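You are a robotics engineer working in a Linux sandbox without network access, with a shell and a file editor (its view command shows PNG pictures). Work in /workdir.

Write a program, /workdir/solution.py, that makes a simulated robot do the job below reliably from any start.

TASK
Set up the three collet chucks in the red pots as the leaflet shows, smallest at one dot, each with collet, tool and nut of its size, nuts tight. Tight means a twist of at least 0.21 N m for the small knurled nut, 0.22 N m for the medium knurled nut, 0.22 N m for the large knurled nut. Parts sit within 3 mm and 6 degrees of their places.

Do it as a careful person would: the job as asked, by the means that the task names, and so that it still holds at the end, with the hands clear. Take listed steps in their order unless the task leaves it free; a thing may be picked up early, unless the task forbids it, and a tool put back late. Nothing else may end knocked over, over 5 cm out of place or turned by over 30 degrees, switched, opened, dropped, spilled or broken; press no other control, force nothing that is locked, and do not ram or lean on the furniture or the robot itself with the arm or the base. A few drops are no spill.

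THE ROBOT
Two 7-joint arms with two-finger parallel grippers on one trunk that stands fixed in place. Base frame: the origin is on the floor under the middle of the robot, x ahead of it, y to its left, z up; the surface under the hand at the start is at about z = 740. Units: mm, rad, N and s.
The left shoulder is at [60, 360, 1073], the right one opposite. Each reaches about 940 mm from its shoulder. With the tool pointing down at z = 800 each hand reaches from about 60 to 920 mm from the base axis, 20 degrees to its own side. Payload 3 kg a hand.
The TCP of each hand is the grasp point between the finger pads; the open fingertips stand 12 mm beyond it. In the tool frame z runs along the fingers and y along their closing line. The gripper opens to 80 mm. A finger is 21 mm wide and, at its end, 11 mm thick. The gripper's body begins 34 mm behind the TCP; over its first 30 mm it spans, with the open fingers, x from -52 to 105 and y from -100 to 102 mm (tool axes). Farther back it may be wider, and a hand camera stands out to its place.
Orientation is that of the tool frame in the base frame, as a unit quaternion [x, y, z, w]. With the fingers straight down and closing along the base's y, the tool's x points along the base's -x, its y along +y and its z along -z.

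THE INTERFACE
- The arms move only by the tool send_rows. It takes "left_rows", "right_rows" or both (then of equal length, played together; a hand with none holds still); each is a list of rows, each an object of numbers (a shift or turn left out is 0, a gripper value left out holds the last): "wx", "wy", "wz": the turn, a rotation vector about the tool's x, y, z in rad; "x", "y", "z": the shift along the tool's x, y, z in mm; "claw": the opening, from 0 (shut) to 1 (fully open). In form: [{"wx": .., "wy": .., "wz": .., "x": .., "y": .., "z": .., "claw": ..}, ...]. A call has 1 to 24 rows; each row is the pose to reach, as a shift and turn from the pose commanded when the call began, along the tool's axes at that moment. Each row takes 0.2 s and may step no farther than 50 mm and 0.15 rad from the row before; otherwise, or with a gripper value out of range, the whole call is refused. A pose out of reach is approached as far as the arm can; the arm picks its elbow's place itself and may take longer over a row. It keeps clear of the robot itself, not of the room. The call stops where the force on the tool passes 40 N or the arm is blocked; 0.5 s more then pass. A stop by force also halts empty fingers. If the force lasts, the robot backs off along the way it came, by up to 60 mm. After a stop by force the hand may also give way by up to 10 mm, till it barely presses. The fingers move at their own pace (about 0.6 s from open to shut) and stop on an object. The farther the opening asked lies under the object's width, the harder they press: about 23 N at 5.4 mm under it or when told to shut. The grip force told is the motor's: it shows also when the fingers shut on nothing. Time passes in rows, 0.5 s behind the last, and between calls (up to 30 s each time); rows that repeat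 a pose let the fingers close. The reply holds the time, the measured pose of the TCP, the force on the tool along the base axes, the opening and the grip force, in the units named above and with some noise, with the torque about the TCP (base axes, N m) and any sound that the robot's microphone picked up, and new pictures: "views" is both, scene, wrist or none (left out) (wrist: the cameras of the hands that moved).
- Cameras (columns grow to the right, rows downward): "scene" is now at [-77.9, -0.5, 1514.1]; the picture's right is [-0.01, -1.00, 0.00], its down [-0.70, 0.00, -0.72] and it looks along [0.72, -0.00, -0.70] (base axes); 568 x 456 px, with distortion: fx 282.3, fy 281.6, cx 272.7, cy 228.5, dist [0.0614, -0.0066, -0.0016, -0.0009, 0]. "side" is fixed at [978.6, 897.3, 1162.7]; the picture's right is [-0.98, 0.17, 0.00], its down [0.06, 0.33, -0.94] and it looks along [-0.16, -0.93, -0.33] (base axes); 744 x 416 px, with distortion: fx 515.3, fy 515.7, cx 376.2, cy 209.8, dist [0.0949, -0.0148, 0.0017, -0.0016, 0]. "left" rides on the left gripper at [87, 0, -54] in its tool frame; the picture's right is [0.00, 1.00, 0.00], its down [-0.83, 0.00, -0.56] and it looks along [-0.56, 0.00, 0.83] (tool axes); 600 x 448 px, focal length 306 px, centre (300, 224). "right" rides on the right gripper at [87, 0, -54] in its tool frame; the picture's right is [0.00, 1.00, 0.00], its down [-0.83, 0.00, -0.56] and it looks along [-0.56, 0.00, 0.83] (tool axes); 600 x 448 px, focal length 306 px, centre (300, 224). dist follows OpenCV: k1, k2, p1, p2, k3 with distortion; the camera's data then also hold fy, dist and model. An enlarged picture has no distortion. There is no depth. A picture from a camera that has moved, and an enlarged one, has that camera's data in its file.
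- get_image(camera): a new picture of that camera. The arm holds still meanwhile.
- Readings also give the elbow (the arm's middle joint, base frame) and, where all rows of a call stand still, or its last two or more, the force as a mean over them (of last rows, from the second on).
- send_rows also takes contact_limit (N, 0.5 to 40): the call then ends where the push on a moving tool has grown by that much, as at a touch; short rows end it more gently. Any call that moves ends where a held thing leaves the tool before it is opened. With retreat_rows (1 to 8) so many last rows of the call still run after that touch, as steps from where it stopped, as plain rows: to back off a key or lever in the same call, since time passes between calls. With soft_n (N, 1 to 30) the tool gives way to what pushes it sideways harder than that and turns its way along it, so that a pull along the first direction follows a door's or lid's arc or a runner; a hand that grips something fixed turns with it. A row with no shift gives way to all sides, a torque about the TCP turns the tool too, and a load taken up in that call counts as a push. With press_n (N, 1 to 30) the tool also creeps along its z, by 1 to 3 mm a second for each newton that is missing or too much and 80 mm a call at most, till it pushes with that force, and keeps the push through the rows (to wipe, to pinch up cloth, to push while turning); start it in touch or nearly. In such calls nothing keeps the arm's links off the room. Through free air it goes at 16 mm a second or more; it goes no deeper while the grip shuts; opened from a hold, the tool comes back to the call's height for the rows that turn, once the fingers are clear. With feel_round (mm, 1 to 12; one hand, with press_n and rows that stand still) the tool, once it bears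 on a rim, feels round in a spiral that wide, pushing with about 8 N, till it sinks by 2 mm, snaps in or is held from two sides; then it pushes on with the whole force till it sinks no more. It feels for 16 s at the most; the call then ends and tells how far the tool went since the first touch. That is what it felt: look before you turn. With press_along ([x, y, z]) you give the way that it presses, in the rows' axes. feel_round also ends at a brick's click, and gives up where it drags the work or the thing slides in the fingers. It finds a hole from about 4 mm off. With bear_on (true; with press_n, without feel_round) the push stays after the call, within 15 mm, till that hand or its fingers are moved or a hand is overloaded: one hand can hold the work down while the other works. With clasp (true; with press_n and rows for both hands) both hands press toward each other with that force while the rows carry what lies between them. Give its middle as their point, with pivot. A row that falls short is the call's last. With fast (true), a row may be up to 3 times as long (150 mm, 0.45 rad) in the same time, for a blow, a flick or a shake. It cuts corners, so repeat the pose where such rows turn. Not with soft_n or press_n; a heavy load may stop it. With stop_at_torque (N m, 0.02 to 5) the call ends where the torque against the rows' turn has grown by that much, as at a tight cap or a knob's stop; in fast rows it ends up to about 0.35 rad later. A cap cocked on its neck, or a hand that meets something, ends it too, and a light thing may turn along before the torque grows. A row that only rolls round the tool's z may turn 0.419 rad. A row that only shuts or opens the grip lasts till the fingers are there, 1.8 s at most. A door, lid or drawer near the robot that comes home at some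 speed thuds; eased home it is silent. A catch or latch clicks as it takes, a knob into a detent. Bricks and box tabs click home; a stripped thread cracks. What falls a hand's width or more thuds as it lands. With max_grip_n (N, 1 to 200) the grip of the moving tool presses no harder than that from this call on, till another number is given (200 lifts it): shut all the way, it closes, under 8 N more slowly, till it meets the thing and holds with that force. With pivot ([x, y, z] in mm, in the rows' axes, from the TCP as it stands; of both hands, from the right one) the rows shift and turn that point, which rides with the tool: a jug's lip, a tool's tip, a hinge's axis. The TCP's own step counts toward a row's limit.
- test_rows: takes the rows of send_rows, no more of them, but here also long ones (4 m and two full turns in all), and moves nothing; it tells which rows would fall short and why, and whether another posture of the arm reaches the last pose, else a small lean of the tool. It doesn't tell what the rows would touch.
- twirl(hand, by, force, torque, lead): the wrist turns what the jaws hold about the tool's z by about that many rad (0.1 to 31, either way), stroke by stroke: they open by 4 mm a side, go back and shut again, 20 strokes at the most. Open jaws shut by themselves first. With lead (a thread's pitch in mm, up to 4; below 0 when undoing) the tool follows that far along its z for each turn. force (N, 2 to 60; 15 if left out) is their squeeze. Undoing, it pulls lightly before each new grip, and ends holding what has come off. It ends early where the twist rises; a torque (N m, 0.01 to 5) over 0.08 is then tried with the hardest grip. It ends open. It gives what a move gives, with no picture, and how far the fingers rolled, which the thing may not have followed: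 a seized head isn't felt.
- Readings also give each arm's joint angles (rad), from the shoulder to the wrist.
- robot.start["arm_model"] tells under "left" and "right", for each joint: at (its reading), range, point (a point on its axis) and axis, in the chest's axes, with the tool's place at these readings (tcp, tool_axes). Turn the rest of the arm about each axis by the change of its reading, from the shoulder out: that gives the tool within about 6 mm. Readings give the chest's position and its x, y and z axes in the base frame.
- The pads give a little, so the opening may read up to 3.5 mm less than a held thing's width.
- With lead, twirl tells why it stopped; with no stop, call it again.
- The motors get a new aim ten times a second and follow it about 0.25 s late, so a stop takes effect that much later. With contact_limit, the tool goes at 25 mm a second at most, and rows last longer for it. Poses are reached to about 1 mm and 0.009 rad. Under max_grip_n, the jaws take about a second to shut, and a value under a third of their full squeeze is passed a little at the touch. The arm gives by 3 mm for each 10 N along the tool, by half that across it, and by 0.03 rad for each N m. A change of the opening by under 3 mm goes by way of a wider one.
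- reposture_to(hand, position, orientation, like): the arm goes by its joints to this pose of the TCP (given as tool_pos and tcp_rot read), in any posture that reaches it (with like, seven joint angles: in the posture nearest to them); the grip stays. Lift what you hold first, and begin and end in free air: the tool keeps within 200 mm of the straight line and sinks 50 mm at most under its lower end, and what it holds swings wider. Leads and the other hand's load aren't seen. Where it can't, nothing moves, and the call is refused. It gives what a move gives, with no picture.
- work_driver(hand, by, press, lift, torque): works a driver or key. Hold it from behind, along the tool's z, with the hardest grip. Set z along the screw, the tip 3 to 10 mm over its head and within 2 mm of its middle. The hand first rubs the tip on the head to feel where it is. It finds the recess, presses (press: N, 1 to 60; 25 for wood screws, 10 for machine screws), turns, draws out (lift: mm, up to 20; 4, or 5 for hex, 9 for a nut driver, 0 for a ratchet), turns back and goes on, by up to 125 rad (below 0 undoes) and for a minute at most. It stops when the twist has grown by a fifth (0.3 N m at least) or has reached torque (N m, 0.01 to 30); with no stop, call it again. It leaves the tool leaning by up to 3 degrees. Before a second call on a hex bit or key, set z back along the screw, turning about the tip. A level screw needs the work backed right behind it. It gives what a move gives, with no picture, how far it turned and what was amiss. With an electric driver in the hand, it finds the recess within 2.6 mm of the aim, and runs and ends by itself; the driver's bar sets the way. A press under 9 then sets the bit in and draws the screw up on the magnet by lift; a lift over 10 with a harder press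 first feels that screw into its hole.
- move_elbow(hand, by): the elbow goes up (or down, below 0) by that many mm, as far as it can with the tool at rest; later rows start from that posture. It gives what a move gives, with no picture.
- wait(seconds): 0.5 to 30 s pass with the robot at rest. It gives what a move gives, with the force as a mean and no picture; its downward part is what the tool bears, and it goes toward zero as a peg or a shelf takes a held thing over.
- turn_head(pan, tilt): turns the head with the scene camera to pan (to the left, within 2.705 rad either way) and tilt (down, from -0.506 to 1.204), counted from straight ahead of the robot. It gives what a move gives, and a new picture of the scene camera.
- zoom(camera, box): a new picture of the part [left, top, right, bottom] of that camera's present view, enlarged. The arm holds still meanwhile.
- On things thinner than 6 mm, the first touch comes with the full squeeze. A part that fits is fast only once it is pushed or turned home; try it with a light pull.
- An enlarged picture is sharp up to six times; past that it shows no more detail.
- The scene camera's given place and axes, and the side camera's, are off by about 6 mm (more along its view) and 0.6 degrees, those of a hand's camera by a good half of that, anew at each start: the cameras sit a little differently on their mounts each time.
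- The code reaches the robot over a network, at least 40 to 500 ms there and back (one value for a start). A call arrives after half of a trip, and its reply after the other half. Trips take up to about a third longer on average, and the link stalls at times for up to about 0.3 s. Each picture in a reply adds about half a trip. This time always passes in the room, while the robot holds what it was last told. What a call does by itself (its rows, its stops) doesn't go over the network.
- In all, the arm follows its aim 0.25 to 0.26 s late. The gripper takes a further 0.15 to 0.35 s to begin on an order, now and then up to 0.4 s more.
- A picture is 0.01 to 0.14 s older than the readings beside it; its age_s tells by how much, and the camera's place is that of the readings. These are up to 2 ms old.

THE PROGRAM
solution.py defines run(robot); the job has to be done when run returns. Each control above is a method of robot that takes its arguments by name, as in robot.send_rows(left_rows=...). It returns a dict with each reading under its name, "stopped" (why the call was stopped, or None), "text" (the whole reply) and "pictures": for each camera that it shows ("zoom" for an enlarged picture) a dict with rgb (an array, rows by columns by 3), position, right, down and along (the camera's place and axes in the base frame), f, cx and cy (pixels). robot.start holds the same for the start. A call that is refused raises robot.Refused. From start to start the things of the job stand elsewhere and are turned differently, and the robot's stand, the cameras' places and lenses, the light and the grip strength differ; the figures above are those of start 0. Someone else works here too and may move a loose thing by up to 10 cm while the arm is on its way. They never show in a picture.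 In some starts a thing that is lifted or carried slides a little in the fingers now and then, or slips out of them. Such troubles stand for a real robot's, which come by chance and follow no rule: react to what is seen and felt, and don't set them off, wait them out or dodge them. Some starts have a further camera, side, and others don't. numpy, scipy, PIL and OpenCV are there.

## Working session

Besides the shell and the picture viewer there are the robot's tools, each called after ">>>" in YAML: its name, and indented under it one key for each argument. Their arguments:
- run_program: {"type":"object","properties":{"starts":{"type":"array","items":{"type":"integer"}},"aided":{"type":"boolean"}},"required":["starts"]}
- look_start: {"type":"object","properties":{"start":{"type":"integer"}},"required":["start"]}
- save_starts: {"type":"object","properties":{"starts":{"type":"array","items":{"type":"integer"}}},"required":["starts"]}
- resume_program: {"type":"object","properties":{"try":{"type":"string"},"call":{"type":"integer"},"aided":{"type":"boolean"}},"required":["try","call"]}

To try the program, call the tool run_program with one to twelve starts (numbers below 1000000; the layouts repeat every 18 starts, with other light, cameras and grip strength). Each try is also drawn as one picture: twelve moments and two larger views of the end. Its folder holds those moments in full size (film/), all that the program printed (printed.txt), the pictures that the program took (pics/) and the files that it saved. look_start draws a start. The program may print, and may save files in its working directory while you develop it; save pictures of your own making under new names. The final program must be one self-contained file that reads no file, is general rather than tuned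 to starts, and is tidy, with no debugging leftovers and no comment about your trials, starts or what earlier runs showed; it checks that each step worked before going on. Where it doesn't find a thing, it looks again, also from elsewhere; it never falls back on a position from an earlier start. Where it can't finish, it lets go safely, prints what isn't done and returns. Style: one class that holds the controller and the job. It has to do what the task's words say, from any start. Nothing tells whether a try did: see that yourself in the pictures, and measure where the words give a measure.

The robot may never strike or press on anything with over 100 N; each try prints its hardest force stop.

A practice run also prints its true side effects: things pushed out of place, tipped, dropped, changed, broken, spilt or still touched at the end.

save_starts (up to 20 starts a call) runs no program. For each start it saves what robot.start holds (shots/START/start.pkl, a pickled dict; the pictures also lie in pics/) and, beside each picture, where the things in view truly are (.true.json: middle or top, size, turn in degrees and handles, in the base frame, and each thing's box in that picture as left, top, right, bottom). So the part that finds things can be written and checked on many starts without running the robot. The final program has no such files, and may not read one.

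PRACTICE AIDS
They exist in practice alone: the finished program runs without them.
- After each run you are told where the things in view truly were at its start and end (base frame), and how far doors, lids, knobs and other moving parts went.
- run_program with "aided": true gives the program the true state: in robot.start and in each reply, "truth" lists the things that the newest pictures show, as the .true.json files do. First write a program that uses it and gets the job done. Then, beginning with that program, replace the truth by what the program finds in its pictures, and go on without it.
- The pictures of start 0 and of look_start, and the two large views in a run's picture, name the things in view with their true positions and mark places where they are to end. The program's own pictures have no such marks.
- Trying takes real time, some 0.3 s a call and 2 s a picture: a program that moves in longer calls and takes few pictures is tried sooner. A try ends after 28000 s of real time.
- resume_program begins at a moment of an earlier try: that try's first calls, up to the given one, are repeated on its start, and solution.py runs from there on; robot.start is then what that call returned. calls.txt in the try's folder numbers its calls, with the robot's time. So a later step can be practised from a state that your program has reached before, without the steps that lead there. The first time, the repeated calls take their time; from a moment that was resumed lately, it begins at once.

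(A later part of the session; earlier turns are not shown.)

>>> resume_program:
  try: "049_start152"
  call: 1265
  aided: true

```text
start 152: the program ran to its end; ended at 1837 s after 3 calls; force stops 10, the hardest at 58 N; side effects: ch collet large on the floor; picture: runs/050_start152/film.png
truly, at the start (base frame, mm): small collet chuck middle [519.0, 305.0, 791.0], turned -154.0 degrees; small gold collet middle [486.0, -34.0, 754.0], turned -167.0 degrees; black twist drill middle [660.0, -186.0, 778.0], turned -90.0 degrees; medium collet chuck middle [667.0, 193.0, 791.0], turned -56.0 degrees; medium gold collet middle [545.0, -282.0, 756.0], turned 139.0 degrees; silver edge finder middle [660.0, -74.0, 780.0], turned -50.0 degrees; large collet chuck middle [418.0, 233.0, 791.0], turned 94.0 degrees; large gold collet middle [570.0, -17.0, 752.0], turned -15.0 degrees; grey spot drill middle [660.0, -130.0, 781.0], turned -10.0 degrees; small knurled nut middle [428.0, -228.0, 751.0], turned 161.0 degrees; medium knurled nut middle [430.0, -22.0, 751.0], turned -114.0 degrees; large knurled nut middle [448.0, -93.0, 751.0], turned -153.0 degrees; leaflet middle [874.0, 66.0, 873.0], turned -101.0 degrees
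truly, at the end (base frame, mm): small collet chuck middle [570.0, 240.0, 805.0], turned -90.0 degrees; small gold collet middle [487.0, -34.0, 754.0], turned -167.0 degrees; black twist drill middle [660.0, -186.0, 778.0], turned -90.0 degrees; medium collet chuck middle [570.0, 150.0, 805.0], turned -90.0 degrees; medium gold collet middle [570.0, 150.0, 850.0], turned 141.0 degrees; silver edge finder middle [660.0, -74.0, 780.0], turned -50.0 degrees; large collet chuck middle [570.0, 60.0, 805.0], turned 90.0 degrees; large gold collet middle [-106.0, -398.0, 12.0], turned 113.0 degrees; grey spot drill middle [660.0, -130.0, 781.0], turned -10.0 degrees; small knurled nut middle [416.0, -227.0, 751.0], turned 163.0 degrees; medium knurled nut middle [430.0, -22.0, 751.0], turned -114.0 degrees; large knurled nut middle [448.0, -93.0, 751.0], turned -153.0 degrees
small collet chuck [570.0, 240.0, 805.0] -90.0 0
medium collet chuck [570.0, 150.0, 805.0] -90.0 0
large collet chuck [570.0, 60.0, 805.0] 90.0 0
small knurled nut [416.0, -227.0, 751.0] 163.0 0
medium knurled nut [430.0, -22.0, 751.0] -114.0 0
large knurled nut [448.0, -93.0, 751.0] -153.0 0
```

>>> resume_program:
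  try: "048_start153"
  call: 1528
  aided: true

```text
start 153: the program ran to its end; ended at 2483 s after 3 calls; force stops 4, the hardest at 40 N; side effects: none; picture: runs/051_start153/film.png
truly, at the start (base frame, mm): small collet chuck middle [580.0, 476.0, 791.0], turned 127.0 degrees; small gold collet middle [514.0, -182.0, 754.0], turned -147.0 degrees; black twist drill middle [660.0, -236.0, 778.0], turned -90.0 degrees; medium collet chuck middle [706.0, 444.0, 791.0], turned 26.0 degrees; medium gold collet middle [601.0, -265.0, 756.0], turned -164.0 degrees; silver edge finder middle [660.0, -124.0, 780.0], turned -50.0 degrees; large collet chuck middle [469.0, 449.0, 791.0], turned -92.0 degrees; large gold collet middle [495.0, -114.0, 757.0], turned 148.0 degrees; grey spot drill middle [660.0, -180.0, 781.0], turned -10.0 degrees; small knurled nut middle [404.0, -310.0, 751.0], turned -168.0 degrees; medium knurled nut middle [393.0, 58.0, 751.0], turned 92.0 degrees; large knurled nut middle [408.0, -207.0, 751.0], turned 34.0 degrees
truly, at the end (base frame, mm): small collet chuck middle [570.0, 190.0, 805.0], turned 90.0 degrees; small gold collet middle [571.0, 190.0, 852.0], turned -142.0 degrees; black twist drill middle [666.0, 268.0, 744.0], turned 129.0 degrees; medium collet chuck middle [570.0, 100.0, 805.0], turned 90.0 degrees; medium gold collet middle [571.0, 100.0, 850.0], turned -166.0 degrees; silver edge finder middle [660.0, -124.0, 780.0], turned -50.0 degrees; large collet chuck middle [570.0, 10.0, 805.0], turned -90.0 degrees; large gold collet middle [570.0, 10.0, 849.0], turned 149.0 degrees; grey spot drill middle [660.0, -180.0, 781.0], turned -10.0 degrees; small knurled nut middle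 [404.0, -310.0, 751.0], turned -168.0 degrees; medium knurled nut middle [394.0, 58.0, 751.0], turned 91.0 degrees; large knurled nut middle [408.0, -207.0, 751.0], turned 34.0 degrees
small collet chuck [570.0, 190.0, 805.0] 90.0 0
medium collet chuck [570.0, 100.0, 805.0] 90.0 0
large collet chuck [570.0, 10.0, 805.0] -90.0 0
small knurled nut [404.0, -310.0, 751.0] -168.0 0
medium knurled nut [394.0, 58.0, 751.0] 91.0 0
large knurled nut [408.0, -207.0, 751.0] 34.0 0
```

```bash
cd /workdir; cp tmp/final_048.py solution.py; md5sum solution.py runs/049_start152/solution.py runs/048_start153/solution.py; tail -4 solution.py
```

```text
01405a8015aadeedb85b1212aafb437d  solution.py
01405a8015aadeedb85b1212aafb437d  runs/049_start152/solution.py
01405a8015aadeedb85b1212aafb437d  runs/048_start153/solution.py


def run(robot):
    Fitter(robot).run()
```

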